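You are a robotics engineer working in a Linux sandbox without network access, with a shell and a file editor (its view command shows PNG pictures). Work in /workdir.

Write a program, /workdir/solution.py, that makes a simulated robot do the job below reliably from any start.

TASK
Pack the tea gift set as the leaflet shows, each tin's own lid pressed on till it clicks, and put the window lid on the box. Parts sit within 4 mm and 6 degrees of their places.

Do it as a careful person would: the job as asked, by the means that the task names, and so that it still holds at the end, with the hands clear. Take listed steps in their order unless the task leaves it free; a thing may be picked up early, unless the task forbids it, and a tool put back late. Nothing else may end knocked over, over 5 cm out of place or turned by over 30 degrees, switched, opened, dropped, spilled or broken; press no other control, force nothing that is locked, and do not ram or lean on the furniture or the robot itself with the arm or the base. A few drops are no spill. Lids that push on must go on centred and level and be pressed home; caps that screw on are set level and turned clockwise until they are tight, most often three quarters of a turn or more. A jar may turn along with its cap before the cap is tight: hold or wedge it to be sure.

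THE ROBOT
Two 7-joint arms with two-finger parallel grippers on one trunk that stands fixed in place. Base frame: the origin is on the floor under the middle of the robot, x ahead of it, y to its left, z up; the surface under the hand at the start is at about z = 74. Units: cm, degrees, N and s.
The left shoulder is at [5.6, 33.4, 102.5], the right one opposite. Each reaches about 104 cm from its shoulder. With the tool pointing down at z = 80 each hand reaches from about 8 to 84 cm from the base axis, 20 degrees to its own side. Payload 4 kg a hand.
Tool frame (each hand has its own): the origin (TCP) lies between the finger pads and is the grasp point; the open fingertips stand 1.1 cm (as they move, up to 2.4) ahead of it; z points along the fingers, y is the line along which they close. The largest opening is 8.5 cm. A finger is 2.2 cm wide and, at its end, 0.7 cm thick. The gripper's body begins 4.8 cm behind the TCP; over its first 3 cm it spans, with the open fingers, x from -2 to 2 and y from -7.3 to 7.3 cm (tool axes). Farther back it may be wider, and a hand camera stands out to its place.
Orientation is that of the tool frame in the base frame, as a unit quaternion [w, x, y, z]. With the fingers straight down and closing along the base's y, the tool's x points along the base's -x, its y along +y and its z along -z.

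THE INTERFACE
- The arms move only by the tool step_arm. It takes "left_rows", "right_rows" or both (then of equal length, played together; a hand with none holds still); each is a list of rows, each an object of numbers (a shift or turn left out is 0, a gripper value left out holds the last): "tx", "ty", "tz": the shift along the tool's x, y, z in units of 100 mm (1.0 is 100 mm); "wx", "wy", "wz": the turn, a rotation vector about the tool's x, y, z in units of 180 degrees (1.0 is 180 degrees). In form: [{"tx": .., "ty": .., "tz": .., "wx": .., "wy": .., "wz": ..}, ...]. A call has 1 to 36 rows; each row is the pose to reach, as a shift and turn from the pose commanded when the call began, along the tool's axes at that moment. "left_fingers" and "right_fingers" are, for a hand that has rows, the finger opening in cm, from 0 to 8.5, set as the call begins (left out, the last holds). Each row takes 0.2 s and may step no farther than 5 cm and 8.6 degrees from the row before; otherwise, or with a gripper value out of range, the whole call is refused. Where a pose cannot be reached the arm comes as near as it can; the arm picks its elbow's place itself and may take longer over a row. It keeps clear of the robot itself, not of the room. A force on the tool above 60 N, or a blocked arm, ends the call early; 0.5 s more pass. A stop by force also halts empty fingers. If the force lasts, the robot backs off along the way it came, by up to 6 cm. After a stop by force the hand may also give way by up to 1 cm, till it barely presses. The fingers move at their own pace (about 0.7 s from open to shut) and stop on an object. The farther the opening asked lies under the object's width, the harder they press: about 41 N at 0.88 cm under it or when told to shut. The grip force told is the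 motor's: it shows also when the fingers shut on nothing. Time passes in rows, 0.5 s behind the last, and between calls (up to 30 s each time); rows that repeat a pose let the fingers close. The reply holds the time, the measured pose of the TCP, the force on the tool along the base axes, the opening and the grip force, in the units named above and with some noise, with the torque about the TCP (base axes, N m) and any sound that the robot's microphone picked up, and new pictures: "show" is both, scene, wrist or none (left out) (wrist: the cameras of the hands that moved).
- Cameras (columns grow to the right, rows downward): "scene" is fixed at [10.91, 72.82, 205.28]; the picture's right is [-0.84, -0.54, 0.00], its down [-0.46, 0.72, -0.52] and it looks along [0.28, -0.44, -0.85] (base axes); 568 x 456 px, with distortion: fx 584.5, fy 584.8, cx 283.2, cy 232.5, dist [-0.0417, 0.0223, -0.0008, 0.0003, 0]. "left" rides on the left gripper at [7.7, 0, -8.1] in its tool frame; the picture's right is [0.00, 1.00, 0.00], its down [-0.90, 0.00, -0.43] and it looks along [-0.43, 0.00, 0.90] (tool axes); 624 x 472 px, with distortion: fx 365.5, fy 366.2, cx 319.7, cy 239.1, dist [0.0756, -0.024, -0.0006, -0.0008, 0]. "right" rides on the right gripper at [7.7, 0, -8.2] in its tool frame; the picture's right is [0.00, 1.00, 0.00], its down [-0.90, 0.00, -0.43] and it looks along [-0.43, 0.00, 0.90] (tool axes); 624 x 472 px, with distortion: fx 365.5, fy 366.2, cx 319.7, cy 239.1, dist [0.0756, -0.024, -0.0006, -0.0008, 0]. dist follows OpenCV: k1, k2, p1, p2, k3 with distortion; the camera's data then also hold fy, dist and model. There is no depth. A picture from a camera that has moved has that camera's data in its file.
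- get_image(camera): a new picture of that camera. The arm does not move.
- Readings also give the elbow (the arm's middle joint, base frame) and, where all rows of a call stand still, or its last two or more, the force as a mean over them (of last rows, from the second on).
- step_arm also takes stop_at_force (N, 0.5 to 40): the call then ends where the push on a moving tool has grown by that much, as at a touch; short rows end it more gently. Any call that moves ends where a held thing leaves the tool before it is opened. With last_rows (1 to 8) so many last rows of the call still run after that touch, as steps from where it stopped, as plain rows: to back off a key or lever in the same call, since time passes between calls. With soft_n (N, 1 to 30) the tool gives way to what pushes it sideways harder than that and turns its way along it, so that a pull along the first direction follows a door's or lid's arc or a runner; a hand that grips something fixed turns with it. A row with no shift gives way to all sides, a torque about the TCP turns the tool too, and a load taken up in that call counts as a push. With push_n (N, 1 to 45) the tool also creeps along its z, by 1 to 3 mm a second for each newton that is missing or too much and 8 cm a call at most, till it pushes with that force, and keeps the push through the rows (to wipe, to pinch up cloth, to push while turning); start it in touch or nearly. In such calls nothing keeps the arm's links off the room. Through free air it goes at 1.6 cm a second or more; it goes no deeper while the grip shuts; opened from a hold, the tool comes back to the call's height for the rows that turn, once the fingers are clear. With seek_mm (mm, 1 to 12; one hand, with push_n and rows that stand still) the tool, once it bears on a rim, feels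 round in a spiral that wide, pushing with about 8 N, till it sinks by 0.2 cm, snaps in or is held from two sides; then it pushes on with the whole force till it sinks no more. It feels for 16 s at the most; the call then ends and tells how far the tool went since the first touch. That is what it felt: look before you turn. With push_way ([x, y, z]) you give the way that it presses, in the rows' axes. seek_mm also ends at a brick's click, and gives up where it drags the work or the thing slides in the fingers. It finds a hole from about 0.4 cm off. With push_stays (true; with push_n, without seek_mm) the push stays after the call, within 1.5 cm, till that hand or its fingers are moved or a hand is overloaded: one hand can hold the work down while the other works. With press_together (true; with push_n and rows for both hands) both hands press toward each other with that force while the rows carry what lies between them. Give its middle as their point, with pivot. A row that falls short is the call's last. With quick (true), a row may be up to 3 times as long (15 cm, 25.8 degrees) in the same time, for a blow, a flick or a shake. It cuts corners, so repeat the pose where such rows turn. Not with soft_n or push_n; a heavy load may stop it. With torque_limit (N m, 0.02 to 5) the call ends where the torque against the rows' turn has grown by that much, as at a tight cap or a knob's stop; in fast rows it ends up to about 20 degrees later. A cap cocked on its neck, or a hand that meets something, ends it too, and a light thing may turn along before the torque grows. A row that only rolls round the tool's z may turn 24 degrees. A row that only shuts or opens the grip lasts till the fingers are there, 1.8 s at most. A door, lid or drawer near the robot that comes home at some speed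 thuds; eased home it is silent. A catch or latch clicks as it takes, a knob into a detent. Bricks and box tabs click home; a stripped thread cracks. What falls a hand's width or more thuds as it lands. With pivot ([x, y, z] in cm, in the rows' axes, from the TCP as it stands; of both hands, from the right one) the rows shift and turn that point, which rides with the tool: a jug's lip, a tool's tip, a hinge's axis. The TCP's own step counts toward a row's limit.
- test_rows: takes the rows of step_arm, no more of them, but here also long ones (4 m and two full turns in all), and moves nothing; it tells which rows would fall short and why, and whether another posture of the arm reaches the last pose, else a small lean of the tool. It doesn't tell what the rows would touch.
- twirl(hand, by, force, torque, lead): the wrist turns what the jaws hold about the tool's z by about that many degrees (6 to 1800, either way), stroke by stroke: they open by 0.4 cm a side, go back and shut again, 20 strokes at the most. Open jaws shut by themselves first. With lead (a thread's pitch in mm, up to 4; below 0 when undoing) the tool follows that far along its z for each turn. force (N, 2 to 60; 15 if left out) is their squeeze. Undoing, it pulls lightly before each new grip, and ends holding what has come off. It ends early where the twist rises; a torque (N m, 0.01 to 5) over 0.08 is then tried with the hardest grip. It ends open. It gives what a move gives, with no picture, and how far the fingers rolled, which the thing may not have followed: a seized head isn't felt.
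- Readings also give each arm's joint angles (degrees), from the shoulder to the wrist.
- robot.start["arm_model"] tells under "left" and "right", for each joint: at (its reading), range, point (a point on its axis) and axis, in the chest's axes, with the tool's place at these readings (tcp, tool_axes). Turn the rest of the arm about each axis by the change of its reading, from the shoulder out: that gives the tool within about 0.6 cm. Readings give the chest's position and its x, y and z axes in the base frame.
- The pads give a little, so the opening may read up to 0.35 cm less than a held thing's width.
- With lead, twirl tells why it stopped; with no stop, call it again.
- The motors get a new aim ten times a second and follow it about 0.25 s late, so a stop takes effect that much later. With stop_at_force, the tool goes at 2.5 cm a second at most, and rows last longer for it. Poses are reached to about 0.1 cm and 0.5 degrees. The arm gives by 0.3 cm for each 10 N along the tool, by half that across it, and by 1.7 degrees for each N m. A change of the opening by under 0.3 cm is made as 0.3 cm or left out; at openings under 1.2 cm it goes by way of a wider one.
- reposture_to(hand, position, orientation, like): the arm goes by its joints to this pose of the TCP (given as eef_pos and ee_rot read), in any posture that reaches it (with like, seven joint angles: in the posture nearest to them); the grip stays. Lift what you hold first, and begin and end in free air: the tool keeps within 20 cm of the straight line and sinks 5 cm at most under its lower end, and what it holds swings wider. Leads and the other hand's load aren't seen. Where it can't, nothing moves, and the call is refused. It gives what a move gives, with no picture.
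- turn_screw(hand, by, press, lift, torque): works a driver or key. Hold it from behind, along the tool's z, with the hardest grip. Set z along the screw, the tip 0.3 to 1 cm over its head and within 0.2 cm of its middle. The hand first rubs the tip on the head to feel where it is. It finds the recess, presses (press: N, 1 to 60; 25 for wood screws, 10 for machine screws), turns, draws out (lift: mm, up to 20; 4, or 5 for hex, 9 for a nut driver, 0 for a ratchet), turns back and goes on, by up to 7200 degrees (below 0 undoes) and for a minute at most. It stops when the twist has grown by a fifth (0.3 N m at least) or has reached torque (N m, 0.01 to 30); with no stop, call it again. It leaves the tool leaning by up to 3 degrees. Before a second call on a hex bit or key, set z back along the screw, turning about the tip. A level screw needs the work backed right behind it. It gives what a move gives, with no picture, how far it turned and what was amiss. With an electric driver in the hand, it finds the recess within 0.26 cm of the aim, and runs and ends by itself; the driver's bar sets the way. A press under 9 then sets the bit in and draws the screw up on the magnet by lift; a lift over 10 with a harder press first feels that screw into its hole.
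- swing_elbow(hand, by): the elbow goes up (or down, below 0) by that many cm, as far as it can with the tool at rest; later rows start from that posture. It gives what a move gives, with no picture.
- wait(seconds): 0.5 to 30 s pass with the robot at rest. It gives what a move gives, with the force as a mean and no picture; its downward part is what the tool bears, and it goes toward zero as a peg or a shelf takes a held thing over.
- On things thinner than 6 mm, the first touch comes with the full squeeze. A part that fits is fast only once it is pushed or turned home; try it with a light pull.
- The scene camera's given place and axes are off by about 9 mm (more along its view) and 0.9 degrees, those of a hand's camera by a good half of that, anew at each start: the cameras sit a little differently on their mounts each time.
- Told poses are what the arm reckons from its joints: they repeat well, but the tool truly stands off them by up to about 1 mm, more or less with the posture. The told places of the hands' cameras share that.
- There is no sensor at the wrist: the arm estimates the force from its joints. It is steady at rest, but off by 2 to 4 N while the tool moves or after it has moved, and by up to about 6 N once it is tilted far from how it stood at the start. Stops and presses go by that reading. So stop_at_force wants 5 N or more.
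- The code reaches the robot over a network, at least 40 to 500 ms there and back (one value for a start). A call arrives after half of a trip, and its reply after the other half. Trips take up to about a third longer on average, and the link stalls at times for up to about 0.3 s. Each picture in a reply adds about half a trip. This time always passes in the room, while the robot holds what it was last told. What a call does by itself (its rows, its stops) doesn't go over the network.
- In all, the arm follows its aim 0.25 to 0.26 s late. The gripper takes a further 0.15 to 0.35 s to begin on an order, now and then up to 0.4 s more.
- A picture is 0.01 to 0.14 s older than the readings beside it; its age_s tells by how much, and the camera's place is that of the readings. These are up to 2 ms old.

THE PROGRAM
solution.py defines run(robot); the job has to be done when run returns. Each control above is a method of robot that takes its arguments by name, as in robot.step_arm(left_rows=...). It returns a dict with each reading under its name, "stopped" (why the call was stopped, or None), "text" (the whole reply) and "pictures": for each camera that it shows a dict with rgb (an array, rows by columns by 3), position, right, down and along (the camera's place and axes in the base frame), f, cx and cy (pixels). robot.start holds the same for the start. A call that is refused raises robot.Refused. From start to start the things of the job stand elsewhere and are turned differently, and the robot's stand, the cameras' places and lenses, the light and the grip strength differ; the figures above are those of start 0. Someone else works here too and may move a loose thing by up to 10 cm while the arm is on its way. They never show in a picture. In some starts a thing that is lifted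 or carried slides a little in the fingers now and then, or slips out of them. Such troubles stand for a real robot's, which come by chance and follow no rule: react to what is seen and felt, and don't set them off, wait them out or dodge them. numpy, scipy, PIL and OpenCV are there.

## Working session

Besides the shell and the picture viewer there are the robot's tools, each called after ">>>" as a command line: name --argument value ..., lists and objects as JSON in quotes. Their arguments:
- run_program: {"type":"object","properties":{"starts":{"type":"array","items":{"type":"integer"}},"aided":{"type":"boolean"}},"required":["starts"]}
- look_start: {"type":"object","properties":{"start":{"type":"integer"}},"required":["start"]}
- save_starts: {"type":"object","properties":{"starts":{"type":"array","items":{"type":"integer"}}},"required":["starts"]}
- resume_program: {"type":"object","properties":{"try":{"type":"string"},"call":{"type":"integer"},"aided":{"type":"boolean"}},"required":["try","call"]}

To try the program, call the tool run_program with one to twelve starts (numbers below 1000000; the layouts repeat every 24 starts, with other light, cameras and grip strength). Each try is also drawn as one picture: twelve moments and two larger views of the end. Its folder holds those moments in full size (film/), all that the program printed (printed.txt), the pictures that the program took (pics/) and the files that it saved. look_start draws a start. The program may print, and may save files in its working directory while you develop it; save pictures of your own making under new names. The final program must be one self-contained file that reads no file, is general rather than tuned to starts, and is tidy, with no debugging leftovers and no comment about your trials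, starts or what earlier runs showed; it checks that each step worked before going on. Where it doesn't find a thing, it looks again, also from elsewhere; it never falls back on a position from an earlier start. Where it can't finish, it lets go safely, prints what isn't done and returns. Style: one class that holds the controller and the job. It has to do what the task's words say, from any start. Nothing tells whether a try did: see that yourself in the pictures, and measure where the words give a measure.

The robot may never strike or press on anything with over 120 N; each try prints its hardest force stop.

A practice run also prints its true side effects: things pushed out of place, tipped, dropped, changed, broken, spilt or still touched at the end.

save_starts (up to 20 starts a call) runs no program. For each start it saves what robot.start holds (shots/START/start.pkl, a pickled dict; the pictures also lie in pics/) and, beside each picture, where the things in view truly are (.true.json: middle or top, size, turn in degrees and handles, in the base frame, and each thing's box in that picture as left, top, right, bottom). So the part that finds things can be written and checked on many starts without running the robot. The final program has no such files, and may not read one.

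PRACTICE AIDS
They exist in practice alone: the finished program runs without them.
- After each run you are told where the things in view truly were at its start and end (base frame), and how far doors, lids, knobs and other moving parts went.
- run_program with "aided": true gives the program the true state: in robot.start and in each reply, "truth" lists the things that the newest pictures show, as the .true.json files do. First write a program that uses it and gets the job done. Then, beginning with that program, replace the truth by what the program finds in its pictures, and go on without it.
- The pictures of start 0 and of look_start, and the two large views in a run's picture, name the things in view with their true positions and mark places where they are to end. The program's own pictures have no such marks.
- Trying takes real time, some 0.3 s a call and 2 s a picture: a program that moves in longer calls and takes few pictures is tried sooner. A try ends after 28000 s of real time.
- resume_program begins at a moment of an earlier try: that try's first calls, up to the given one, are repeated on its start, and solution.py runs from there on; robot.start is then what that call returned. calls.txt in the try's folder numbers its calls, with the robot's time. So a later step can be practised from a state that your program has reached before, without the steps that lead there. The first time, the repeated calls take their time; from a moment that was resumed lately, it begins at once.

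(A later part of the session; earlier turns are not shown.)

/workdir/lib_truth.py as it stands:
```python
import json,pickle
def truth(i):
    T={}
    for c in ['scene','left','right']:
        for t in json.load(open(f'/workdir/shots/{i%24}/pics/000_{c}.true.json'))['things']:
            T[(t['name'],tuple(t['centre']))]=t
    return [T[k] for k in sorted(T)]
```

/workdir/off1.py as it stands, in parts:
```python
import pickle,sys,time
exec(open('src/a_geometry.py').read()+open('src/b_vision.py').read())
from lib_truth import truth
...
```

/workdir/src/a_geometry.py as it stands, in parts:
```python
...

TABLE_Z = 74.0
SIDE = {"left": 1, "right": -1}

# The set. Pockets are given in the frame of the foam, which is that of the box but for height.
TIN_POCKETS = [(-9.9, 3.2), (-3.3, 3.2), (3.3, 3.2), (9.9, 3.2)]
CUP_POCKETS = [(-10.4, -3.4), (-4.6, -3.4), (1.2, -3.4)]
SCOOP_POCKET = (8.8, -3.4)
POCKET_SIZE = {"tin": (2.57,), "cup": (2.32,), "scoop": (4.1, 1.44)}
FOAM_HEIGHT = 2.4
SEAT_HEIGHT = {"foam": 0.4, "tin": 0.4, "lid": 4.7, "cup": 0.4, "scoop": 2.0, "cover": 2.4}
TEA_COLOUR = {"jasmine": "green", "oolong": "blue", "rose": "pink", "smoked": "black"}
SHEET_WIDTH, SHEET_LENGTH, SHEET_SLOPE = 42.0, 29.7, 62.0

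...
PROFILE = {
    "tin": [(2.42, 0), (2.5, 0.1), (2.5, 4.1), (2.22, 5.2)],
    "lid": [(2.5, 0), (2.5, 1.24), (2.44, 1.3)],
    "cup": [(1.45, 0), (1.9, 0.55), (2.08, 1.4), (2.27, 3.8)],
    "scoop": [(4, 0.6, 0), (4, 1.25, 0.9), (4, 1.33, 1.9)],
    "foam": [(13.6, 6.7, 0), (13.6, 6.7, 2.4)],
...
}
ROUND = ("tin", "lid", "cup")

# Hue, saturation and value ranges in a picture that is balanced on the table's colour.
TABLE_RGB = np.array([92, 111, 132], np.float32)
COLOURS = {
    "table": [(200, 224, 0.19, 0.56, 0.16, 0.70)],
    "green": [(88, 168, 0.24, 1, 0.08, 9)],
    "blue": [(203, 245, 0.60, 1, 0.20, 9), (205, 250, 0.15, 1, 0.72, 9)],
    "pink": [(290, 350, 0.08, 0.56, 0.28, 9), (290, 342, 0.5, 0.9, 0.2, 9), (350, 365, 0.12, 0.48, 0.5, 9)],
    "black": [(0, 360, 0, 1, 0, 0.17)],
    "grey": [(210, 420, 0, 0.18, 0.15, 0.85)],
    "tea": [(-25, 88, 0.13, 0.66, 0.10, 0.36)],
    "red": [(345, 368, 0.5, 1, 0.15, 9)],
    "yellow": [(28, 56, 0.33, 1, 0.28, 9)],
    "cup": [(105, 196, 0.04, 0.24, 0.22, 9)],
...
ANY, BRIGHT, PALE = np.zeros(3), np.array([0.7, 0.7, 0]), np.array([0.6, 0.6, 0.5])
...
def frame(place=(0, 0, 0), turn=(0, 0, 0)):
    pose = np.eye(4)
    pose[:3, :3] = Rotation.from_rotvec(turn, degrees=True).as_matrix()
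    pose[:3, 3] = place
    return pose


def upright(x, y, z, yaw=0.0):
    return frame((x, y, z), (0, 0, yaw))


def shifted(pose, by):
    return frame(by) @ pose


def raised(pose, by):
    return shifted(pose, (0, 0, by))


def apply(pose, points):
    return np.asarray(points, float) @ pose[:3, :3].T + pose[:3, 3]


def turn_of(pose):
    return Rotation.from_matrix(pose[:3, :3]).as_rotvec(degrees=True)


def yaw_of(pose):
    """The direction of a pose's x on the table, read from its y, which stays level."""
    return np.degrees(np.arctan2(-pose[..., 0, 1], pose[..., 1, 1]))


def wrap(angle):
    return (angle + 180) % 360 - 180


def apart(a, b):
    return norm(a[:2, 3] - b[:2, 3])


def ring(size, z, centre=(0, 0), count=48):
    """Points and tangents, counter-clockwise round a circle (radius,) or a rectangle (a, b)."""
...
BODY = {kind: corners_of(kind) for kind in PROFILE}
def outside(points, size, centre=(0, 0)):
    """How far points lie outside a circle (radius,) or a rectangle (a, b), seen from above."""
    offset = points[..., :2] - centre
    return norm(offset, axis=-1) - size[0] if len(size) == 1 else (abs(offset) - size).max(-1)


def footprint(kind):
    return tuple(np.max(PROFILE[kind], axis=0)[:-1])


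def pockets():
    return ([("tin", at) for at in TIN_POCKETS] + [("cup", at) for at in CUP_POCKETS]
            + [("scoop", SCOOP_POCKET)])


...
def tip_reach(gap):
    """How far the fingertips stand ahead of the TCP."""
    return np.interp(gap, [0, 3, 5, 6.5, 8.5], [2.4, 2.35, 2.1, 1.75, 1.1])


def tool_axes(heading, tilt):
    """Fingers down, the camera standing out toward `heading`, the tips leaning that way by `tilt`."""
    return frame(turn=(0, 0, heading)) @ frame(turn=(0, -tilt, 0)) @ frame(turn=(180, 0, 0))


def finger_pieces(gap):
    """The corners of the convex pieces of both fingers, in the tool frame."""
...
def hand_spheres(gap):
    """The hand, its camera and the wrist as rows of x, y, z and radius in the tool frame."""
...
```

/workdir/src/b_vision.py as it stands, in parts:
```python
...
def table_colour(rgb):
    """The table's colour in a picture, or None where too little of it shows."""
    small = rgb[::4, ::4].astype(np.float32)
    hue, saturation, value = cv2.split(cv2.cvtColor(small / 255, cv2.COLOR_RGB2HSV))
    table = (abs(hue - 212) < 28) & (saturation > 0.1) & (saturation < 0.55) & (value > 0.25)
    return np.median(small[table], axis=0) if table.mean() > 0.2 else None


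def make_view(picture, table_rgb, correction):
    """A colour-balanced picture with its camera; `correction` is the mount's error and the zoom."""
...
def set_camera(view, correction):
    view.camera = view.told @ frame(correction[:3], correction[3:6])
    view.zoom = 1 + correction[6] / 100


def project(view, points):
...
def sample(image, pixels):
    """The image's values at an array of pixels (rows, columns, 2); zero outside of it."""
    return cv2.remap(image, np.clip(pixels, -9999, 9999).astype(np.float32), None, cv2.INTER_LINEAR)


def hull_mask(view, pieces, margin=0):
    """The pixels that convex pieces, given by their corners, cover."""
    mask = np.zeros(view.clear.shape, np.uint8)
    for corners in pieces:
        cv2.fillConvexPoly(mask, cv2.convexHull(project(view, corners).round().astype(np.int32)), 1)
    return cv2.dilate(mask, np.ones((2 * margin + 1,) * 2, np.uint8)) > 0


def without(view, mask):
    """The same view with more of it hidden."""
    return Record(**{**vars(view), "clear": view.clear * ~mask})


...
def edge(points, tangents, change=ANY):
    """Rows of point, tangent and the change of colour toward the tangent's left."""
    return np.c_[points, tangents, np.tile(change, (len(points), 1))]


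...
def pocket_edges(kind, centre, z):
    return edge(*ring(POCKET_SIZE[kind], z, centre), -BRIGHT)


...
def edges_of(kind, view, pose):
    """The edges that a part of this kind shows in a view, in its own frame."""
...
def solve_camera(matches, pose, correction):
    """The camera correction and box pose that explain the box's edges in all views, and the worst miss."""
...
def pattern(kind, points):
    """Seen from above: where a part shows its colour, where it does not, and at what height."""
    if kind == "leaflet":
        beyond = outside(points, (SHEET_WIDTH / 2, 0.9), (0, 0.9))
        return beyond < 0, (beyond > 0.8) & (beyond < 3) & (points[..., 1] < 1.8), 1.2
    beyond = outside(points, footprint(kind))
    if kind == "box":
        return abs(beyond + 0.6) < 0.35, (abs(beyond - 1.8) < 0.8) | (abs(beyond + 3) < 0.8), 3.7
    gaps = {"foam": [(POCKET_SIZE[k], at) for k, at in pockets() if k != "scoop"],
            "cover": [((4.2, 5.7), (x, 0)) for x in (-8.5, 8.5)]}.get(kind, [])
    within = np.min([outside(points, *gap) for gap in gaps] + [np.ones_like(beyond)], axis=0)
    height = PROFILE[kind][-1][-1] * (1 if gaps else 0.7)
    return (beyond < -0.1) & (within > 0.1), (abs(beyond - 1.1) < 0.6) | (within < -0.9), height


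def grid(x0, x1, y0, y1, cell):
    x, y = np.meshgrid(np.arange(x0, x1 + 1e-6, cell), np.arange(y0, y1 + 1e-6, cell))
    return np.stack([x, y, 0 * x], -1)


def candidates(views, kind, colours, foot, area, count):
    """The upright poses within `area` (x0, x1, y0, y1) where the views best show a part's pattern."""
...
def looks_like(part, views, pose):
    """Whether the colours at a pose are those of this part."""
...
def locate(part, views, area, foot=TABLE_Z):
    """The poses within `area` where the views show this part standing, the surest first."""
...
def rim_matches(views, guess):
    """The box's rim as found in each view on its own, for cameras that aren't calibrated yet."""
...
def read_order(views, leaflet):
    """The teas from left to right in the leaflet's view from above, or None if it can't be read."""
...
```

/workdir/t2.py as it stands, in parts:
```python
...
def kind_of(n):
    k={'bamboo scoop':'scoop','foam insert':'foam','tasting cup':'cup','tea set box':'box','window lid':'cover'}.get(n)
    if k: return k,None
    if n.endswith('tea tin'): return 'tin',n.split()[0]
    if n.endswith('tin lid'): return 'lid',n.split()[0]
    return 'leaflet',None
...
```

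```bash
cd /workdir; cat > src/c_planning.py <<'EOF'
# ---------------------------------------------------------------------------------- planning

def azimuth(hand, poses):
    return np.degrees(np.arctan2(poses[..., 1, 3] - SHOULDER[hand][1], poses[..., 0, 3] - SHOULDER[hand][0]))


def twist(hand, poses):
    """How far the wrist is rolled from where its camera stands out away from the shoulder."""
    return wrap(SIDE[hand] * (yaw_of(poses) + 180 - azimuth(hand, poses)) + 23) - 23


def between(hand, start, goal, shares):
    """Tool poses on the straight way from start to goal, rolling the way that the wrist allows."""
    roll = SIDE[hand] * (twist(hand, goal) - twist(hand, start)) + azimuth(hand, goal) - azimuth(hand, start)
    lean = turn_of(inv(start) @ upright(0, 0, 0, -roll) @ goal)
    poses = np.array([upright(0, 0, 0, share * roll) @ start @ frame(turn=share * lean) for share in shares])
    poses[:, :3, 3] = start[:3, 3] + np.outer(shares, goal[:3, 3] - start[:3, 3])
    return poses, abs(roll) + norm(lean)


def clearance(poses, spheres, obstacles):
    """For each tool pose, the least room between spheres that ride with the tool and the obstacles."""
    points = spheres[:, :3] @ poses[:, :3, :3].transpose(0, 2, 1) + poses[:, None, :3, 3]
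    room = np.full(len(poses), 9.0)
    for part in obstacles:
        local = apply(inv(part.pose), points)
        if part.kind == "leaflet":
            slope = np.radians(SHEET_SLOPE)
            beside = outside(local, (SHEET_WIDTH / 2, SHEET_DEPTH / 2), (0, SHEET_DEPTH / 2))
            above = local[..., 2] * np.cos(slope) - local[..., 1] * np.sin(slope)
        elif part.kind == "box":
            beside, above = abs(outside(local, (14.05, 7.15))) - 0.35, local[..., 2] - 4
        else:
            beside, above = outside(local, footprint(part.kind)), local[..., 2] - height(part.kind)
        gaps = np.where((beside > 0) & (above > 0), np.hypot(beside, above), np.maximum(beside, above))
        room = np.minimum(room, (gaps - spheres[:, 3]).min(1) - (0.8 if part.kind == "leaflet" else 0))
    return room


def strain(hand, poses):
    """How unwelcome tool poses are to the arm; infinite where it can't take them."""
    reach = norm(poses[:, :3, 3] - WRIST_LENGTH * poses[:, :3, 2] - SHOULDER[hand], axis=1)
    roll = twist(hand, poses)
    cost = 0.02 * reach + 0.3 * np.maximum(reach - 67, 0) + 0.002 * abs(roll + 23)
    return np.where((reach > 27) & (reach < 72.3) & (roll > -175) & (roll < 130), cost, np.inf)


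def effort(hand, poses, gap, obstacles):
    """The cost of coming down on tool poses from the height of travel."""
    room = clearance(poses, hand_spheres(gap), obstacles)
    crowding = np.where(room > 0.03, 3 * np.maximum(0.7 - room, 0), np.inf)
    return np.maximum(strain(hand, poses), strain(hand, raised(poses, 6))) + crowding


def holds(kind):
    """The ways to hold a part: the tool's pose in the part's frame, the width and the tool's tilt."""
    grips, lowest = GRIPS[kind]
    for (x, y, heading, width), tilt in itertools.product(grips, (0, 7, 14, 21, 28, 35)):
        pad = lowest + 0.5 * np.cos(np.radians(tilt)) + 1.1 * np.sin(np.radians(tilt))
        tool = frame((x, y, pad)) @ tool_axes(heading, tilt) @ frame((0, 0, 0.5 - tip_reach(width)))
        yield Record(tool=tool, width=width, tilt=tilt)


def variants(kind, pose):
    """The poses that are the same as this one for a part of this kind."""
    step = 6 if kind in ROUND else 360 if kind == "foam" else 180
    return np.array([pose @ upright(0, 0, 0, yaw) for yaw in range(0, 360, step)])


def best_variant(hand, kind, pose, hold, gap, obstacles):
    """The cost and the variant of a part's pose that suits a hand with this hold best."""
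    poses = variants(kind, pose)
    costs = effort(hand, poses @ hold.tool, gap, obstacles)
    return costs.min(), poses[np.argmin(costs)]


def route(hand, start, goal, spheres, obstacles):
    """Stations from start to goal; where the straight way is barred, they swerve toward the robot."""
    best = None
    for limit in (999, 74, 68, 62, 56, 50, 44):
        first, last = (shifted(pose, (min(limit - pose[0, 3], 0), 0, 0)) for pose in (start, goal))
        stations = [start, first, last, goal]
        path = np.vstack([between(hand, a, b, np.linspace(0, 1, 14))[0] for a, b in zip(stations, stations[1:])])
        reach = norm(path[:, :3, 3] - WRIST_LENGTH * path[:, :3, 2] - SHOULDER[hand], axis=1)
        room = np.minimum(clearance(path, spheres, obstacles), 73 - reach)
        margin = room.min() - min(room[0], room[-1], 2)
        if best is None or margin > best[0] + 0.2:
            best = margin, stations[1:]
    return best[1]


def camera_over(hand, point, roll, tilt, distance):
    """The tool pose whose camera has this point in the free part of its picture."""
    pose = tool_axes(azimuth(hand, frame(point)) + SIDE[hand] * roll, tilt)
    return shifted(pose, point - apply(pose, CAMERA_PLACE + distance * np.array([-0.3, 0, 0.954])))


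EOF
python3 - <<'EOF'
s=open('/workdir/src/a_geometry.py').read()
s=s.replace('''TABLE_Z = 74.0
SIDE = {"left": 1, "right": -1}
''','''TABLE_Z = 74.0
TRAVEL_Z = TABLE_Z + 7.4    # nothing but the leaflet stands this high
WORK_AREA = (24, 104, -75, 75)
ATTEMPTS = 6

SIDE = {"left": 1, "right": -1}
SHOULDER = {hand: np.array([5.6, 33.4 * side, 102.5]) for hand, side in SIDE.items()}
WRIST_LENGTH = 30.95
CAMERA_PLACE = np.array([7.7, 0, -8.1])
''')
s=s.replace('SHEET_WIDTH, SHEET_LENGTH, SHEET_SLOPE = 42.0, 29.7, 62.0','SHEET_WIDTH, SHEET_LENGTH, SHEET_DEPTH, SHEET_SLOPE = 42.0, 29.7, 19.3, 62.0')
s=s.replace('''ROUND = ("tin", "lid", "cup")
''','''ROUND = ("tin", "lid", "cup")

# Grips as (x, y, heading, width) in a part's frame, and how high the fingers' ends stay above its foot.
# The foam is taken by a web between two pockets, the window lid ("cover") by its handle.
GRIPS = {
    "foam": ([(x, y, heading + turn, width) for turn in (0, 180) for x, y, heading, width in
              ((-0.98, -0.2, 34.3, 3.5), (2.21, -0.22, -17.6, 2.45), (0, 3.2, 90, 1.9))], 0.6),
    "tin": ([(0, 0, 0, 5.0)], 3.0),
    "lid": ([(0, 0, 0, 5.0)], 0.25),
    "cup": ([(0, 0, 0, 4.5)], 2.7),
    "scoop": ([(0, 0, 0, 2.65)], 1.0),
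    "cover": ([(0, 0, 0, 1.4)], 4.9),
}
''')
s=s.replace('''def pockets():''','''def height(kind):
    return 6.5 if kind == "cover" else PROFILE[kind][-1][-1]


def pockets():''')
open('/workdir/src/a_geometry.py','w').write(s)
s=open('/workdir/src/b_vision.py').read()
s=s.replace('''    height = PROFILE[kind][-1][-1] * (1 if gaps else 0.7)
    return (beyond < -0.1) & (within > 0.1), (abs(beyond - 1.1) < 0.6) | (within < -0.9), height''','''    level = PROFILE[kind][-1][-1] * (1 if gaps else 0.7)
    return (beyond < -0.1) & (within > 0.1), (abs(beyond - 1.1) < 0.6) | (within < -0.9), level''')
open('/workdir/src/b_vision.py','w').write(s)
EOF
cat > t6.py <<'EOF'
import time
exec(open('src/a_geometry.py').read()+open('src/b_vision.py').read()+open('src/c_planning.py').read())
from lib_truth import truth
from t2 import kind_of
np.set_printoptions(precision=2,suppress=True,linewidth=170)
for i in range(24):
    T=truth(i); parts=[]
    for t in T:
        k,tea=kind_of(t['name'])
        p=upright(*t['centre'][:2],74,t['yaw'])
        if k=='leaflet': p=p@upright(0,-9.65,0)
        parts.append(Record(kind=k,tea=tea,pose=p))
    box=[p for p in parts if p.kind=='box'][0]
    if abs(wrap(yaw_of(box.pose)+90))>90: box.pose=box.pose@upright(0,0,0,180)
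    order=[];cups=iter(CUP_POCKETS);out=[];t0=time.time()
    for k in ('foam','tin','lid','cup','scoop','cover'):
        for p in [p for p in parts if p.kind==k]:
            at=TIN_POCKETS[list(TEA_COLOUR).index(p.tea)] if p.tea else next(cups) if k=='cup' else SCOOP_POCKET if k=='scoop' else (0,0)
            tgt=box.pose@upright(*at,SEAT_HEIGHT[k])
            obs=[q for q in parts if q is not p]
            best=(np.inf,None,None)
            for hand in SIDE:
                for hold in holds(k):
                    c=best_variant(hand,k,p.pose,hold,hold.width+1.6,obs)[0]+best_variant(hand,k,tgt,hold,hold.width+.5,obs)[0]+0.05*hold.tilt
                    if c<best[0]: best=(c,hand,hold)
            out.append(f"{k[:2]}:{best[1][0]}{best[2].tilt}/{best[0]:.0f}" if best[1] else f"**{k}{p.pose[:2,3]}->{tgt[:2,3]}")
            p.pose=tgt
    print(i,' '.join(out),round(time.time()-t0))
EOF
python3 t6.py
```

```text
0 fo:l7/3 ti:r35/4 ti:l14/3 ti:r0/3 ti:l7/4 li:l0/3 li:l0/4 li:l7/4 li:r14/5 cu:l7/4 cu:l0/3 cu:l21/4 sc:r0/4 co:r0/3 3
1 fo:l0/3 ti:r28/4 ti:l0/2 ti:r21/4 ti:l7/4 li:l0/4 li:r7/4 li:l35/5 li:l14/5 cu:l0/4 cu:l0/3 cu:r0/4 sc:r0/4 co:r0/3 3
2 fo:l0/2 ti:r28/4 ti:l0/3 ti:r0/2 ti:l0/3 li:l14/4 li:r7/4 li:l0/4 li:r35/5 cu:l0/4 cu:r0/4 cu:r7/4 sc:r0/4 co:r0/2 3
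3 fo:l0/2 ti:r0/3 ti:l0/2 ti:r21/3 ti:l0/3 li:l21/5 li:r0/3 li:l0/4 li:r0/3 cu:l0/4 cu:l0/3 cu:r7/4 sc:r0/4 co:r0/2 3
4 fo:l0/3 ti:r28/4 ti:l7/3 ti:r7/3 ti:l35/4 li:l0/3 li:r7/4 li:l7/4 li:r0/4 cu:l0/4 cu:r0/3 cu:l7/4 sc:r0/4 co:r0/3 3
5 fo:l0/2 ti:l0/3 ti:l0/2 ti:r0/3 ti:l7/3 li:l0/3 li:l14/4 li:l7/4 li:r14/4 cu:l7/3 cu:l0/3 cu:r7/4 sc:r0/4 co:r0/2 2
6 fo:l0/3 ti:r28/4 ti:l0/2 ti:r0/2 ti:l35/4 li:l0/4 li:r7/4 li:l14/5 li:r0/4 cu:l0/4 cu:r0/4 cu:r21/4 sc:r0/4 co:r0/3 2
7 fo:l0/2 ti:r28/4 ti:l7/4 ti:r21/4 ti:r0/3 li:l0/4 li:r7/4 li:l14/5 li:r21/5 cu:l0/4 cu:l0/3 cu:l0/4 sc:r0/4 co:r0/3 2
8 fo:l0/3 ti:r28/3 ti:l7/2 ti:r14/3 ti:l35/4 li:l7/4 li:l7/4 li:l7/4 li:r7/4 cu:l0/4 cu:r14/4 cu:l21/4 sc:r7/4 co:r21/3 3
9 fo:l14/6 ti:r28/3 ti:l7/3 ti:r7/3 ti:l35/4 li:l7/4 li:r14/4 li:l14/4 li:r0/4 cu:l0/4 cu:r21/5 cu:l28/5 sc:r0/4 co:r7/3 2
10 fo:l7/4 ti:r28/4 ti:l0/2 ti:r7/3 ti:l35/4 li:l28/5 li:r7/4 li:r0/4 li:r0/4 cu:l0/4 cu:l21/4 cu:l7/4 sc:r0/4 co:r0/3 2
11 fo:l0/3 ti:r7/4 ti:l14/4 ti:r0/2 ti:l35/4 li:l21/5 li:r0/4 li:l0/4 li:r21/5 cu:l14/5 cu:l7/4 cu:r7/4 sc:r7/4 co:r7/3 2
12 fo:l0/3 ti:r0/3 ti:l7/3 ti:r0/2 ti:l7/4 li:l0/4 li:r14/4 li:l0/4 li:r7/4 cu:l7/4 cu:r0/3 cu:r14/4 sc:r0/3 co:r0/3 2
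13 fo:l0/2 ti:r28/3 ti:r14/3 ti:r7/3 ti:l35/4 li:l0/3 li:r7/4 li:r0/4 li:r0/4 cu:l0/4 cu:r0/3 cu:l0/4 sc:r0/3 co:r0/3 2
14 fo:l7/5 ti:r28/4 ti:l7/3 ti:r7/3 ti:l35/4 li:l7/4 li:r7/4 li:r28/5 li:r21/5 cu:l0/4 cu:l0/3 cu:r0/4 sc:r0/4 co:r7/3 3
15 fo:l0/2 ti:r7/4 ti:l0/3 ti:r14/3 ti:r0/3 li:l7/4 li:r0/3 li:l0/4 li:r0/4 cu:l0/4 cu:r0/3 cu:l35/5 sc:r0/3 co:r0/2 3
16 fo:l0/3 ti:r28/4 ti:l14/4 ti:r28/4 ti:l0/3 li:l0/4 li:r0/3 li:l21/5 li:r0/4 cu:l0/4 cu:r0/3 cu:l21/4 sc:r0/4 co:r21/4 2
17 fo:l0/3 ti:r28/4 ti:r14/3 ti:r0/2 ti:l35/4 li:l0/3 li:r0/4 li:l7/4 li:r0/3 cu:l14/5 cu:l14/4 sc:r0/4 co:r0/2 2
18 fo:l0/2 ti:l28/4 ti:l0/3 ti:r14/3 ti:l7/3 li:l14/4 li:l7/4 li:l0/4 li:r0/4 cu:l0/4 cu:l0/3 cu:l14/4 sc:r0/4 co:r7/3 2
19 fo:l0/3 ti:r28/4 ti:l0/2 ti:r7/3 ti:l35/4 li:l0/3 li:r14/4 li:l0/4 li:r0/4 cu:l0/4 cu:l0/3 cu:r0/4 sc:r0/3 co:r7/3 3
20 fo:l0/3 ti:r7/3 ti:r14/3 ti:r0/3 ti:l7/4 li:l0/4 li:l21/5 li:l35/5 li:r0/4 cu:r14/4 cu:l0/3 cu:l7/4 sc:r0/4 co:r28/4 3
21 fo:l21/4 ti:l28/4 ti:l14/3 ti:r0/3 ti:l0/3 li:l7/4 li:r0/4 li:l14/4 li:r14/4 cu:l0/4 cu:l0/3 cu:l21/4 sc:r0/4 co:r21/4 3
22 fo:l0/2 ti:l28/4 ti:l0/2 ti:r35/4 ti:l7/3 li:l0/4 li:r7/4 li:l7/4 li:r0/3 cu:l0/4 cu:l0/3 cu:r0/3 sc:r0/3 co:r0/2 3
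23 fo:l0/3 ti:r28/3 ti:l0/3 ti:r0/2 ti:r35/4 li:l14/5 li:r0/4 li:l7/4 li:r28/7 cu:l0/4 cu:r0/3 cu:r0/4 sc:r0/4 co:r21/4 3
```

```bash
cd /workdir; cat > src/d_packer.py <<'EOF'
# ---------------------------------------------------------------------------------- the robot

def new_part(kind, name, tea=None, pocket=(0, 0)):
    return Record(kind=kind, name=name, tea=tea, pocket=pocket, pose=None, packed=False)


class TeaSetPacker:
    """Drives the arms and does the job. A step that doesn't work raises RuntimeError."""

    def __init__(self, robot):
        self.robot, self.reply = robot, robot.start
        self.aim = {hand: self.tool(hand) for hand in SIDE}
        self.correction = {hand: np.zeros(7) for hand in SIDE}
        self.table_rgb = {hand: TABLE_RGB for hand in SIDE}
        self.working = None
        self.load = None
        self.box, self.leaflet = new_part("box", "box"), new_part("leaflet", "leaflet")
        self.foam, self.cover = new_part("foam", "foam insert"), new_part("cover", "window lid")
        self.tins = {tea: new_part("tin", f"{tea} tin", tea) for tea in TEA_COLOUR}
        self.lids = {tea: new_part("lid", f"{tea} lid", tea) for tea in TEA_COLOUR}
        self.cups = [new_part("cup", f"cup {n + 1}", pocket=at) for n, at in enumerate(CUP_POCKETS)]
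        self.scoop = new_part("scoop", "scoop", pocket=SCOOP_POCKET)
        self.parts = [self.foam, *self.tins.values(), *self.lids.values(), *self.cups, self.scoop, self.cover]

    # ------------------------------------------------------------------------------ moving

    def tool(self, hand):
        w, x, y, z = self.reply[f"{hand}_ee_rot"]
        return frame(self.reply[f"{hand}_eef_pos"], Rotation.from_quat([x, y, z, w]).as_rotvec(degrees=True))

    def gap(self, hand):
        return self.reply[f"{hand}_finger_gap"]

    def obstacles(self, but=None):
        return [part for part in (self.box, self.leaflet, *self.parts) if part is not but and part.pose is not None]

    def play(self, hand, poses, fingers=None, look=False, **options):
        """Runs through poses in one call and keeps track of the commanded pose. Tells why it stopped."""
        steps = inv(self.aim[hand]) @ np.array([*poses, poses[-1]])
        rows = [dict(zip(("tx", "ty", "tz", "wx", "wy", "wz"), map(float, (*step[:3, 3] / 10, *turn_of(step) / 180))))
                for step in steps]
        if fingers is not None:
            options[f"{hand}_fingers"] = float(np.clip(fingers, 0, 8.5))
        self.reply = self.robot.step_arm(**{f"{hand}_rows": rows}, show="wrist" if look else "none", **options)
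        self.aim[hand], stopped = poses[-1], self.reply["stopped"]
        if stopped and "left the tool" in stopped:
            self.aim[hand], self.load = self.tool(hand), None
            raise RuntimeError("it slipped out of the fingers")
        return stopped

    def glide(self, hand, goal, fingers=None, look=False):
        """Moves straight through free air, starting and ending gently."""
        start = self.aim[hand]
        distance, angle = norm(goal[:3, 3] - start[:3, 3]), between(hand, start, goal, [1])[1]
        legs = int(max(distance / 90, angle / 160)) + 1
        share = np.linspace(0, 1, int(1.5 * max(distance / 4.5, angle / 8) / legs) + 3)[1:]
        for leg in range(legs):
            poses = between(hand, start, goal, (leg + share * share * (3 - 2 * share)) / legs)[0]
            stopped = self.play(hand, poses, fingers, look and leg == legs - 1)
            miss = inv(self.aim[hand]) @ self.tool(hand)
            weight = 1 if norm(miss[:3, 3]) > 0.25 else 0.5
            self.aim[hand] = self.aim[hand] @ frame(weight * miss[:3, 3], weight * turn_of(miss))
            if stopped:
                raise RuntimeError(f"the {hand} hand was stopped on its way")

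    def lower(self, hand, goal, look=False):
        """Comes straight down to the goal, slowly at the end, and stops at a touch. Tells whether it did."""
        drop = self.aim[hand][2, 3] - goal[2, 3]
        poses = [raised(goal, z) for z in (*np.arange(drop - 0.5, 1.1, -0.5), 1, 0.7, 0.45, 0.2, 0) if z < drop]
        touched = self.play(hand, poses[-35:], look=look, stop_at_force=7)
        if touched:
            self.aim[hand] = raised(goal, self.tool(hand)[2, 3] - goal[2, 3])
        return bool(touched)

    def aloft(self, poses):
        """The same tool poses at the height at which the fingers and their load clear the things below."""
        if self.load:
            lowest = (poses @ inv(self.load.hold.tool))[..., 2, 3]
        else:
            lowest = poses[..., 2, 3] + 2.4 * poses[..., 2, 2] - 1.1 * abs(poses[..., 2, 0])
        return raised(poses, TRAVEL_Z - np.mean(lowest))

    def rise(self, hand):
        above = self.aloft(self.aim[hand])
        if above[2, 3] > self.aim[hand][2, 3] + 0.3:
            self.glide(hand, above)

    def spheres(self, hand):
        """The hand and its load, for judging the room around them."""
        spheres = hand_spheres(self.gap(hand))
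        if not self.load:
            return spheres
        size = footprint(self.load.part.kind)
        skin = np.vstack([ring(size, z, count=24)[0] for z in (0, PROFILE[self.load.part.kind][-1][-1])])
        return np.vstack([spheres, np.c_[apply(inv(self.load.hold.tool), skin), np.zeros(len(skin))]])

    def travel(self, hand, goal, fingers=None, look=False):
        """Goes to a pose at or above the height of travel; the other hand makes way first."""
        if self.working not in (None, hand):
            self.park(self.working)
        self.working = hand
        self.rise(hand)
        fixtures = [part for part in self.obstacles() if part is self.leaflet]
        *stations, goal = route(hand, self.aim[hand], goal, self.spheres(hand), fixtures)
        for station in stations:
            if min(apart(station, self.aim[hand]), apart(station, goal)) > 0.5:
                self.glide(hand, station, fingers)
        self.glide(hand, goal, fingers, look)

    def park(self, hand):
        self.travel(hand, shifted(tool_axes(0, 10), (42, 48 * SIDE[hand], 100)))
        self.working = None

    # ------------------------------------------------------------------------------ looking

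    def view(self, hand):
        """The newest picture of a hand's camera, with the fingers masked."""
        picture = self.reply["pictures"][hand]
        colour = table_colour(picture["rgb"])
        self.table_rgb[hand] = self.table_rgb[hand] if colour is None else colour
        view = make_view(picture, self.table_rgb[hand], self.correction[hand])
        fingers = [apply(self.tool(hand), piece) for piece in finger_pieces(self.gap(hand))]
        return without(view, hull_mask(view, fingers, 7 if self.correction[hand].any() else 25))

    def look_from(self, hand, pose):
        self.travel(hand, pose, fingers=8.5, look=True)
        return self.view(hand)

    def overview(self, hand, nudge=0):
        """Pictures of a hand's half of the table from high above."""
        return [self.look_from(hand, shifted(tool_axes(0, 25.6), (x - nudge, SIDE[hand] * (y + nudge), 111.3)))
                for x, y in ((38.6, 45), (68.6, 45), (68.6, 13), (38.6, 13))]

    def calibrate(self, hand, views):
        """Measures how a hand's camera sits on its mount, from the box's rim seen from several sides."""
        for rolls in ((70, -20, -110), (30, -60, 100), (-90, 0, 60)):
            guesses = candidates(views, "box", ("yellow",), TABLE_Z, WORK_AREA, 6)
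            guesses += [] if self.box.pose is None else [self.box.pose]
            box = max(guesses, key=lambda guess: sum(len(m[1]) for m in rim_matches(views, guess)), default=None)
            if box is None or not rim_matches(views, box):
                views = self.overview(hand, 5) + self.overview(hand, -12)
                continue
            views = views + [self.look_from(hand, camera_over(hand, box[:3, 3] + (0, 0, 4), roll, tilt, distance))
                             for roll, tilt, distance in zip(rolls, (10, 15, 0), (33, 25, 30))]
            correction, worst = self.correction[hand], np.inf
            for _ in range(2):
                matches = rim_matches(views, box)
                if len(matches) >= 4:
                    correction, box, worst = solve_camera(matches, box, correction)
                for view in views:
                    set_camera(view, correction)
            if worst < 1.6:
                self.correction[hand], self.box.pose = correction, box
                return
            views = self.overview(hand, 3)
        raise RuntimeError("the box wasn't found")

    def past(self, view, parts):
        """A view without what these parts cover."""
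        pieces = [apply(part.pose, BODY[part.kind]) for part in parts]
        return without(view, hull_mask(view, pieces, 4))

    def find(self, part, views, area=WORK_AREA):
        """Looks for a loose part in the views and notes its pose. Tells whether it was there."""
        others = self.obstacles(but=part)
        for pose in locate(part, views, area):
            spot = Record(kind=part.kind, pose=pose)
            if not any(overlap(spot, other) for other in others if other.kind in (part.kind, "leaflet", "box")):
                part.pose = pose
                return True
        return False

    def survey(self):
        """Finds all things, calibrates the cameras and reads the order of the teas from the leaflet."""
        views = []
        for hand in SIDE:
            own = self.overview(hand)
            self.calibrate(hand, own)
            views += own
        order = None
        for nudge in (6, -6, None):
            for part in (self.leaflet, *self.parts):
                if part.pose is None:
                    self.find(part, views)
            if order is None and self.leaflet.pose is not None:
                order = read_order(views, self.leaflet.pose)
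            if nudge is None or order and all(part.pose is not None for part in self.parts):
                break
            views = [view for hand in ("right", "left") for view in self.overview(hand, nudge)]
        if order is None:
            raise RuntimeError("the leaflet can't be read")
        for tea, pocket in zip(order, TIN_POCKETS):
            self.tins[tea].pocket = self.lids[tea].pocket = pocket
        self.box.pose = min(variants("box", self.box.pose),
                            key=lambda pose: abs(wrap(yaw_of(pose) - yaw_of(self.leaflet.pose))))

    def hand_for(self, pose):
        return "left" if pose[1, 3] > 0 else "right"

    def search(self, part):
        """Finds a part again: first around its last place, then all over the table."""
        if part.pose is not None:
            x, y = part.pose[:2, 3]
            hand = self.hand_for(part.pose)
            if self.find(part, [self.look_at(hand, part.pose)], (x - 16, x + 16, y - 16, y + 16)):
                return
        for nudge in (0, 7):
            for hand in SIDE:
                if self.find(part, self.overview(hand, nudge)):
                    return
        raise RuntimeError(f"the {part.name} wasn't found")

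    def look_at(self, hand, pose, distance=40):
        """A picture of a place on the table from the best pose that the arm reaches."""
        point = np.array([*pose[:2, 3], TABLE_Z])
        poses = np.array([camera_over(hand, point, roll, tilt, distance)
                          for roll in range(-90, 91, 30) for tilt in (15, 25, 35, 45, 55)])
        costs = effort(hand, poses, 8.5, self.obstacles()) + 4 * (1 + poses[:, 2, 2])
        return self.look_from(hand, poses[np.argmin(costs)])

    # ------------------------------------------------------------------------------ handling

    def place_of(self, part):
        return self.box.pose @ upright(*part.pocket, SEAT_HEIGHT[part.kind])

    def move_box(self, pose):
        self.box.pose = pose
        for part in self.parts:
            if part.packed:
                part.pose = self.place_of(part)

    def plan(self, part, target):
        """The hand and hold with which a part is best taken from where it is and put at the target."""
        obstacles, plans = self.obstacles(but=part), []
        for hand, hold in itertools.product(SIDE, holds(part.kind)):
            taking, pose = best_variant(hand, part.kind, part.pose, hold, hold.width + 1.6, obstacles)
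            if taking < np.inf:
                putting = best_variant(hand, part.kind, target, hold, hold.width + 0.5, obstacles)[0]
                plans.append(Record(hand=hand, hold=hold, pose=pose, cost=taking + putting + 0.05 * hold.tilt))
        return min((plan for plan in plans if plan.cost < np.inf), key=lambda plan: plan.cost, default=None)

    def take(self, part, plan):
        """Looks at a part from close above, grips it and makes sure that it is held."""
        hand, hold = plan.hand, plan.hold
        self.travel(hand, self.aloft(plan.pose @ hold.tool), fingers=hold.width + 1.6, look=True)
        views = [self.view(hand)]
        found = fit(views, part.kind, plan.pose, (0.8, 0.8, 0, 0, 0, 0 if part.kind in ROUND else 4))
        if found.quality < 0.5 or not looks_like(part, views, found.pose):
            raise RuntimeError("it isn't where it was")
        part.pose = found.pose
        self.glide(hand, self.aloft(part.pose @ hold.tool))
        if self.lower(hand, part.pose @ hold.tool):
            raise RuntimeError("the fingers met something")
        self.play(hand, [self.aim[hand]] * 4, fingers=hold.width - 0.95, look=True)
        if not hold.width - 0.8 < self.gap(hand) < hold.width + 0.4 and part.kind != "foam":
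            raise RuntimeError("the fingers didn't get it")
        self.load = Record(part=part, hand=hand, hold=hold)
        hold.tool = inv(part.pose) @ self.tool(hand)
        self.measure_load(self.view(hand))

    def measure_load(self, view):
        """Measures where the held part sits between the fingers."""
        part, hand, hold = self.load.part, self.load.hand, self.load.hold
        span = {"foam": (0.6, 0.6, 0.6, 6, 6, 3), "cover": (0.8, 0.2, 0.6, 2, 6, 2)}.get(part.kind, (0.8, 0.15, 0.6, 0, 8, 0))
        found = fit([view], part.kind, self.tool(hand) @ inv(hold.tool), span, apply(hold.tool, (0, 0, 1.5)))
        self.load.seen = found
        part.pose = self.tool(hand) @ inv(hold.tool)

    def target_edges(self, part):
        """The edges, in the box's frame, of what a part goes into or onto."""
        if part.kind in ("foam", "cover"):
            return edges_of("box", None, None)
        if part.kind == "lid":
            return np.vstack([edge(*ring((2.12,), 5.6, part.pocket, 40), -PALE),
                              edge(*ring((2.22,), 5.6, part.pocket, 40))])
        return pocket_edges(part.kind, part.pocket, SEAT_HEIGHT["foam"] + FOAM_HEIGHT)

    def vantage(self, goal, view, tool):
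        """A pose above the goal, shifted so that the camera sees past its load where that goes.

        `view` was taken with the load in hand and the tool at `tool`.
        """
        part, hand = self.load.part, self.load.hand
        view, edges = self.past(view, [part]), self.target_edges(part)
        shifts = grid(-12, 12, -12, 12, 1.5).reshape(-1, 3)
        poses = np.array([shifted(self.aloft(goal), shift) for shift in shifts])
        points = np.array([apply(tool @ inv(pose) @ self.box.pose, edges[:, :3]) for pose in poses])
        seen = sample(cv2.erode(view.clear, np.ones((25, 25)), borderValue=0), project(view, points))
        fixing = np.linalg.eigvalsh(np.einsum("pe,ei,ej->pij", seen, edges[:, 3:5], edges[:, 3:5]))[:, 0]
        room = clearance(poses, self.spheres(hand), self.obstacles(but=part))
        costs = (0.5 * np.minimum(strain(hand, poses), 99) + 99 * (room < 0.3) + 0.12 * norm(shifts, axis=1)
                 - 5 * np.sqrt(np.maximum(fixing, 0) / (fixing.max() + 1e-6)))
        return poses[np.argmin(costs)]

    def measure_target(self, view):
        """Measures the box and, from the place's own edges, the pose at which the load is to end."""
        part = self.load.part
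        standing = [other for other in self.parts if other.packed and other is not self.foam]
        edges = [edges_of("box", None, None)]
        if self.foam.packed:
            edges += [self.target_edges(other) for other in self.parts
                      if other.kind in POCKET_SIZE and not other.packed]
        box = fit([self.past(view, [part, *standing])], np.vstack(edges), self.box.pose, (0.8, 0.8, 0, 0, 0, 3))
        if box.quality < 0.5:
            raise RuntimeError("the box isn't where it was")
        self.move_box(box.pose)
        if part.kind in ("foam", "cover"):
            return self.place_of(part)
        others = [other for other in standing if other.pocket != part.pocket]
        near = fit([self.past(view, [part, *others])], self.target_edges(part), box.pose,
                   (0.2, 0.2, 0, 0, 0, 1 if part.kind == "scoop" else 0), (*part.pocket, 0))
        if near.quality < 0.5:
            raise RuntimeError("its place isn't free")
        return near.pose @ upright(*part.pocket, SEAT_HEIGHT[part.kind])

    def put_in(self):
        """Carries the load to its place in the box, lowers it till it sits and lets it go."""
        part, hand, hold = self.load.part, self.load.hand, self.load.hold
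        gripped, tool = self.view(hand), self.tool(hand)
        target = best_variant(hand, part.kind, self.place_of(part), hold, hold.width + 0.5, self.obstacles(part))[1]
        turn = inv(self.place_of(part)) @ target
        vantage = self.vantage(target @ hold.tool, gripped, tool)
        for _ in range(3):
            self.travel(hand, vantage, look=True)
            view = self.view(hand)
            self.measure_load(view)
            target = self.measure_target(view) @ turn
            goal = target @ hold.tool
            self.glide(hand, self.aloft(goal))
            self.lower(hand, raised(goal, -0.35), look=True)
            self.measure_load(self.view(hand))
            if part.pose[2, 3] - target[2, 3] < 0.3:
                self.release()
                part.pose, part.packed = target, True
                return
        raise RuntimeError("it doesn't go into its place")

    def release(self):
        hand, width = self.load.hand, self.load.hold.width
        self.load = None
        self.play(hand, [self.aim[hand]] * 4, fingers=width + 0.5)

    def press(self, lid, hand):
        """Presses a lid down with the shut fingers, harder and harder, till it clicks."""
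        self.rise(hand)
        top = raised(lid.pose, height("lid"))
        options = []
        for tilt in (0, 7, 14, 21, 28):
            tip = Record(tool=tool_axes(0, tilt) @ frame((0.9 * (tilt > 0), 0, -tip_reach(0))))
            cost, pose = best_variant(hand, "lid", top, tip, 0, self.obstacles(lid))
            options.append((cost + 0.1 * tilt, pose @ tip.tool))
        goal = min(options, key=lambda option: option[0])[1]
        self.travel(hand, self.aloft(goal), fingers=0)
        self.play(hand, [self.aim[hand]] * 2)
        self.lower(hand, raised(goal, -0.5))
        touch = self.aim[hand]
        for depth in (0.4, 0.7, 1.0, 1.3):
            self.play(hand, [raised(touch, 0.15 - depth), raised(touch, -depth)])
            if "snap" in str(self.reply.get("heard")):
                return
        raise RuntimeError("it didn't click")

    def pack(self, part):
        for _ in range(ATTEMPTS):
            try:
                if part.pose is None:
                    self.search(part)
                plan = self.plan(part, self.place_of(part))
                if plan is None:
                    raise RuntimeError("no hand reaches it and its place")
                self.take(part, plan)
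                self.put_in()
                if part.kind == "lid":
                    self.press(part, plan.hand)
                return
            except RuntimeError as trouble:
                print(f"{part.name}: {trouble}")
                if self.load or part.packed:
                    raise
                self.search(part)
        raise RuntimeError(f"the {part.name} couldn't be packed")

    def run(self):
        try:
            self.survey()
            for part in self.parts:
                self.pack(part)
        except RuntimeError as trouble:
            print(f"Stopped: {trouble}")
        if self.working:
            self.park(self.working)


def run(robot):
    TeaSetPacker(robot).run()
EOF
python3 - <<'EOF'
s=open('/workdir/src/a_geometry.py').read()
s=s.replace('''def pockets():''','''def overlap(a, b):
    """Whether the middle of one part lies on the ground of another."""
    middle = apply(inv(b.pose), a.pose[:3, 3])
    if b.kind == "leaflet":
        return outside(middle, (SHEET_WIDTH / 2, 40), (0, 40)) < 0
    return outside(middle, footprint(b.kind)) < 0


def pockets():''')
open('/workdir/src/a_geometry.py','w').write(s)
EOF
cat > src/z_dev.py <<'EOF'


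# ---- development only
import pickle, time, traceback
np.set_printoptions(precision=2, suppress=True, linewidth=200)
NAMES = {"foam": "foam insert", "cup": "tasting cup", "scoop": "bamboo scoop", "cover": "window lid", "box": "tea set box"}
def true_of(self, part, pose):
    name = NAMES.get(part.kind) or (f"{part.tea} tea tin" if part.kind == "tin" else f"{part.tea} tin lid")
    ts = [t for t in self.reply.get("truth", []) if t["name"] == name]
    if not ts: return "?"
    mid = apply(pose, (0, 0, height(part.kind) / 2))
    t = min(ts, key=lambda t: norm(mid - t["centre"]))
    e = mid - t["centre"]
    s = f"{e}"
    if part.kind not in ROUND: s += f" dyaw {(yaw_of(pose) - t['yaw'] + 90) % 180 - 90:.1f}"
    return s + f" tilt {np.degrees(np.arccos(min(pose[2,2],1))):.1f}/{t['tilt']}"
class Dev(TeaSetPacker):
    def __init__(self, robot):
        self.log = []; self.n = 0
        super().__init__(robot)
    def say(self, *a): print(f"[{self.n} {self.reply['time']:.0f}]", *a)
    def play(self, hand, poses, fingers=None, look=False, **options):
        self.n += 1
        try:
            return super().play(hand, poses, fingers, look, **options)
        finally:
            r = self.reply
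            extra = {k: v for k, v in r.items() if k not in self.robot.start and "joints allow" not in k and "mean" not in k and k not in ("truth", "stopped")}
            e = self.tool(hand)[:3, 3] - poses[-1][:3, 3]
            if extra or r["stopped"] or norm(e) > 0.3:
                self.say("   ", hand, "at", self.tool(hand)[:3, 3], "e", e, "F", r[hand + "_ft_force"], (r["stopped"] or "")[:70], extra or "")
    def view(self, hand):
        if not self.log or self.log[-1]["n"] != self.n:
            r = dict(self.reply); p = dict(r["pictures"][hand]); p["rgb"] = cv2.imencode(".jpg", p["rgb"], [1, 96, cv2.IMWRITE_JPEG_SAMPLING_FACTOR, cv2.IMWRITE_JPEG_SAMPLING_FACTOR_444])[1]; r["pictures"] = {hand: p}
            state = {k: v for k, v in vars(self).items() if k not in ("robot", "reply", "log")}
            self.log.append(dict(n=self.n, hand=hand, reply=r, state=pickle.dumps(state)))
        return super().view(hand)
    def calibrate(self, hand, views):
        super().calibrate(hand, views)
        self.say("calib", hand, self.correction[hand], true_of(self, self.box, self.box.pose))
    def take(self, part, plan):
        self.say("TAKE", part.name, plan.hand, "tilt", plan.hold.tilt, "from", part.pose[:3, 3], f"cost {plan.cost:.1f}")
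        super().take(part, plan)
    def measure_load(self, view):
        part, hand, hold = self.load.part, self.load.hand, self.load.hold
        before = self.tool(hand) @ inv(hold.tool)
        super().measure_load(view)
        if not self.load: return
        f = self.load.seen; d = inv(before) @ f.pose
        self.say("  load q", f"{f.quality:.2f}", "fit", d[:3, 3], turn_of(d), "| fit-true", true_of(self, part, f.pose), "| used-true", true_of(self, part, part.pose), "gap", self.gap(hand))
    def measure_target(self, view):
        t = super().measure_target(view); part = self.load.part
        s = ""
        if part.kind == "lid": s = true_of(self, self.tins[part.tea], raised(t, -4.3))
        elif part.kind in POCKET_SIZE: s = true_of(self, self.foam, t @ upright(*np.negative(part.pocket), 0.4 - SEAT_HEIGHT[part.kind]))
        self.say("  target box-true", true_of(self, self.box, self.box.pose), "| local", (t - self.place_of(part))[:2, 3], "| local-true", s)
        return t
def run(robot):
    packer = Dev(robot)
    try:
        packer.run()
    except Exception:
        traceback.print_exc(file=__import__("sys").stdout)
    packer.say("END", [p.name for p in packer.parts if not p.packed], f"cpu {time.process_time():.0f}")
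    pickle.dump(packer.log, open("log.pkl", "wb"))
EOF
cat > build.sh <<'EOF'
#!/bin/bash
cd /workdir; cat src/a_*.py src/b_*.py src/c_*.py src/d_*.py > solution.py
[ "$1" = dev ] && cat src/z_dev.py >> solution.py
python3 -c "import ast;ast.parse(open('solution.py').read())"; wc -l solution.py
EOF
chmod +x build.sh; ./build.sh dev
python3 -c "
import solution,cv2;print(cv2.IMWRITE_JPEG_SAMPLING_FACTOR_444)"
```

```text
1108 solution.py
1118481
```

>>> run_program --starts '[4]' --aided true

```text
start 4: the program ran to its end; ended at 130 s after 36 calls; force stops 0; side effects: tea insert is still touched; picture: runs/009_start4/film.png
truly, at the start (base frame, cm): tea set box middle [58.5, 1.6, 76.0], turned -89.0 degrees; foam insert middle [54.0, 47.6, 75.2], turned -163.0 degrees; jasmine tea tin middle [62.7, -25.9, 76.6], turned 149.0 degrees; oolong tea tin middle [72.5, 11.0, 76.6], turned 99.0 degrees; rose tea tin middle [71.4, -11.7, 76.6], turned 34.0 degrees; smoked tea tin middle [75.6, 32.4, 76.6], turned 170.0 degrees; tasting cup middle [72.2, 19.9, 75.9], turned -149.0 degrees; tasting cup middle [49.4, -28.7, 75.9], turned 123.0 degrees; tasting cup middle [40.6, 10.0, 75.9], turned -138.0 degrees; bamboo scoop middle [46.2, -12.4, 74.9], turned -67.0 degrees; window lid middle [58.0, -45.8, 77.2], turned 173.0 degrees; jasmine tin lid middle [37.0, 29.5, 74.6], turned -92.0 degrees; oolong tin lid middle [56.5, -18.0, 74.6], turned 4.0 degrees; rose tin lid middle [53.7, 23.2, 74.6], turned -116.0 degrees; smoked tin lid middle [71.3, -27.0, 74.6], turned 139.0 degrees
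truly, at the end (base frame, cm): tea set box middle [58.5, 1.8, 76.0], turned -88.0 degrees; foam insert middle [44.3, 48.6, 98.8], turned -160.0 degrees; jasmine tea tin middle [62.7, -25.9, 76.6], turned 149.0 degrees; oolong tea tin middle [72.5, 11.0, 76.6], turned 99.0 degrees; rose tea tin middle [71.4, -11.7, 76.6], turned 34.0 degrees; smoked tea tin middle [75.6, 32.4, 76.6], turned 170.0 degrees; tasting cup middle [72.2, 19.9, 75.9], turned -149.0 degrees; tasting cup middle [49.4, -28.7, 75.9], turned 123.0 degrees; tasting cup middle [40.6, 10.0, 75.9], turned -138.0 degrees; bamboo scoop middle [46.2, -12.4, 74.9], turned -67.0 degrees; window lid middle [58.0, -45.8, 77.2], turned 173.0 degrees; jasmine tin lid middle [37.0, 29.5, 74.6], turned -92.0 degrees; oolong tin lid middle [56.5, -18.0, 74.6], turned 4.0 degrees; rose tin lid middle [53.7, 23.2, 74.6], turned -116.0 degrees; smoked tin lid middle [71.3, -27.0, 74.6], turned 139.0 degrees
w -0.3 tilt 1.8/0 | used-true [-0.01 -0.26 -0.01] dyaw -1.0 tilt 0.3/0 gap 1.72
[24 103]   target box-true [-0.02 -0.09  0.  ] dyaw 0.4 tilt 0.0/0 | local [0. 0.] | local-true 
[26 107]     left at [58.3  -0.69 80.94] e [0.   0.06 3.89] F [0.6, 0.8, -0.4] stopped in row 9 (left hand): the force on the tool changed by as much {'stopped in row 9 (left hand)': "the force on the tool changed by as much as was asked; the commanded pose now lies on the row's line, as far along as the tool got"}
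[26 107]   load q 0.31 fit [-0.16 -0.66 -0.15] [-1.44  1.52  0.6 ] | fit-true [-0.67 -0.02 -0.31] dyaw 0.2 tilt 2.4/1 | used-true [-0.04 -0.14 -0.16] dyaw -0.5 tilt 0.4/1 gap 1.92
[28 111]   load q 0.29 fit [0.38 0.49 0.23] [-0.01  0.18 -0.21] | fit-true [ 0.47 -0.5   0.05] dyaw -0.5 tilt 0.2/1 | used-true [-0.03 -0.13 -0.18] dyaw -0.3 tilt 0.1/1 gap 1.72
[28 111]   target box-true [-0.04 -0.07  0.  ] dyaw 0.4 tilt 0.0/0 | local [0. 0.] | local-true 
[30 116]     left at [58.28 -0.7  79.16] e [0.   0.02 2.11] F [0.3, -0.3, -0.7] stopped in row 13 (left hand): the force on the tool changed by as muc {'stopped in row 13 (left hand)': "the force on the tool changed by as much as was asked; the commanded pose now lies on the row's line, as far along as the tool got"}
[30 116]   load q 0.39 fit [-0.06  0.19 -0.11] [-1.82 -2.15 -1.1 ] | fit-true [ 0.3   0.06 -0.25] dyaw -2.0 tilt 2.9/7 | used-true [ 0.07 -0.05 -0.14] dyaw -0.9 tilt 0.1/7 gap 1.88
[32 119]   load q 0.29 fit [0.16 0.52 0.03] [4.5  0.35 0.15] | fit-true [ 0.46 -0.18 -0.06] dyaw -0.3 tilt 4.4/7 | used-true [ 0.03 -0.03 -0.09] dyaw -0.5 tilt 0.2/7 gap 1.68
[32 119]   target box-true [-0.05 -0.09  0.  ] dyaw -0.5 tilt 0.0/0 | local [0. 0.] | local-true 
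[34 124]     left at [58.33 -0.68 79.1 ] e [ 0.06 -0.04  2.05] F [0.6, -0.2, -0.8] stopped in row 13 (left hand): the force on the tool changed by as muc {'stopped in row 13 (left hand)': "the force on the tool changed by as much as was asked; the commanded pose now lies on the row's line, as far along as the tool got"}
[34 124]   load q 0.42 fit [ 0.21  0.18 -0.05] [-1.53 -0.67 -0.47] | fit-true [ 0.22 -0.22 -0.25] dyaw -1.9 tilt 1.8/7 | used-true [ 0.   -0.03 -0.2 ] dyaw -1.5 tilt 0.2/7 gap 1.8
foam insert: it doesn't go into its place
Stopped: it doesn't go into its place
[36 130] END ['foam insert', 'jasmine tin', 'oolong tin', 'rose tin', 'smoked tin', 'jasmine lid', 'oolong lid', 'rose lid', 'smoked lid', 'cup 1', 'cup 2', 'cup 3', 'scoop', 'window lid'] cpu 10
```

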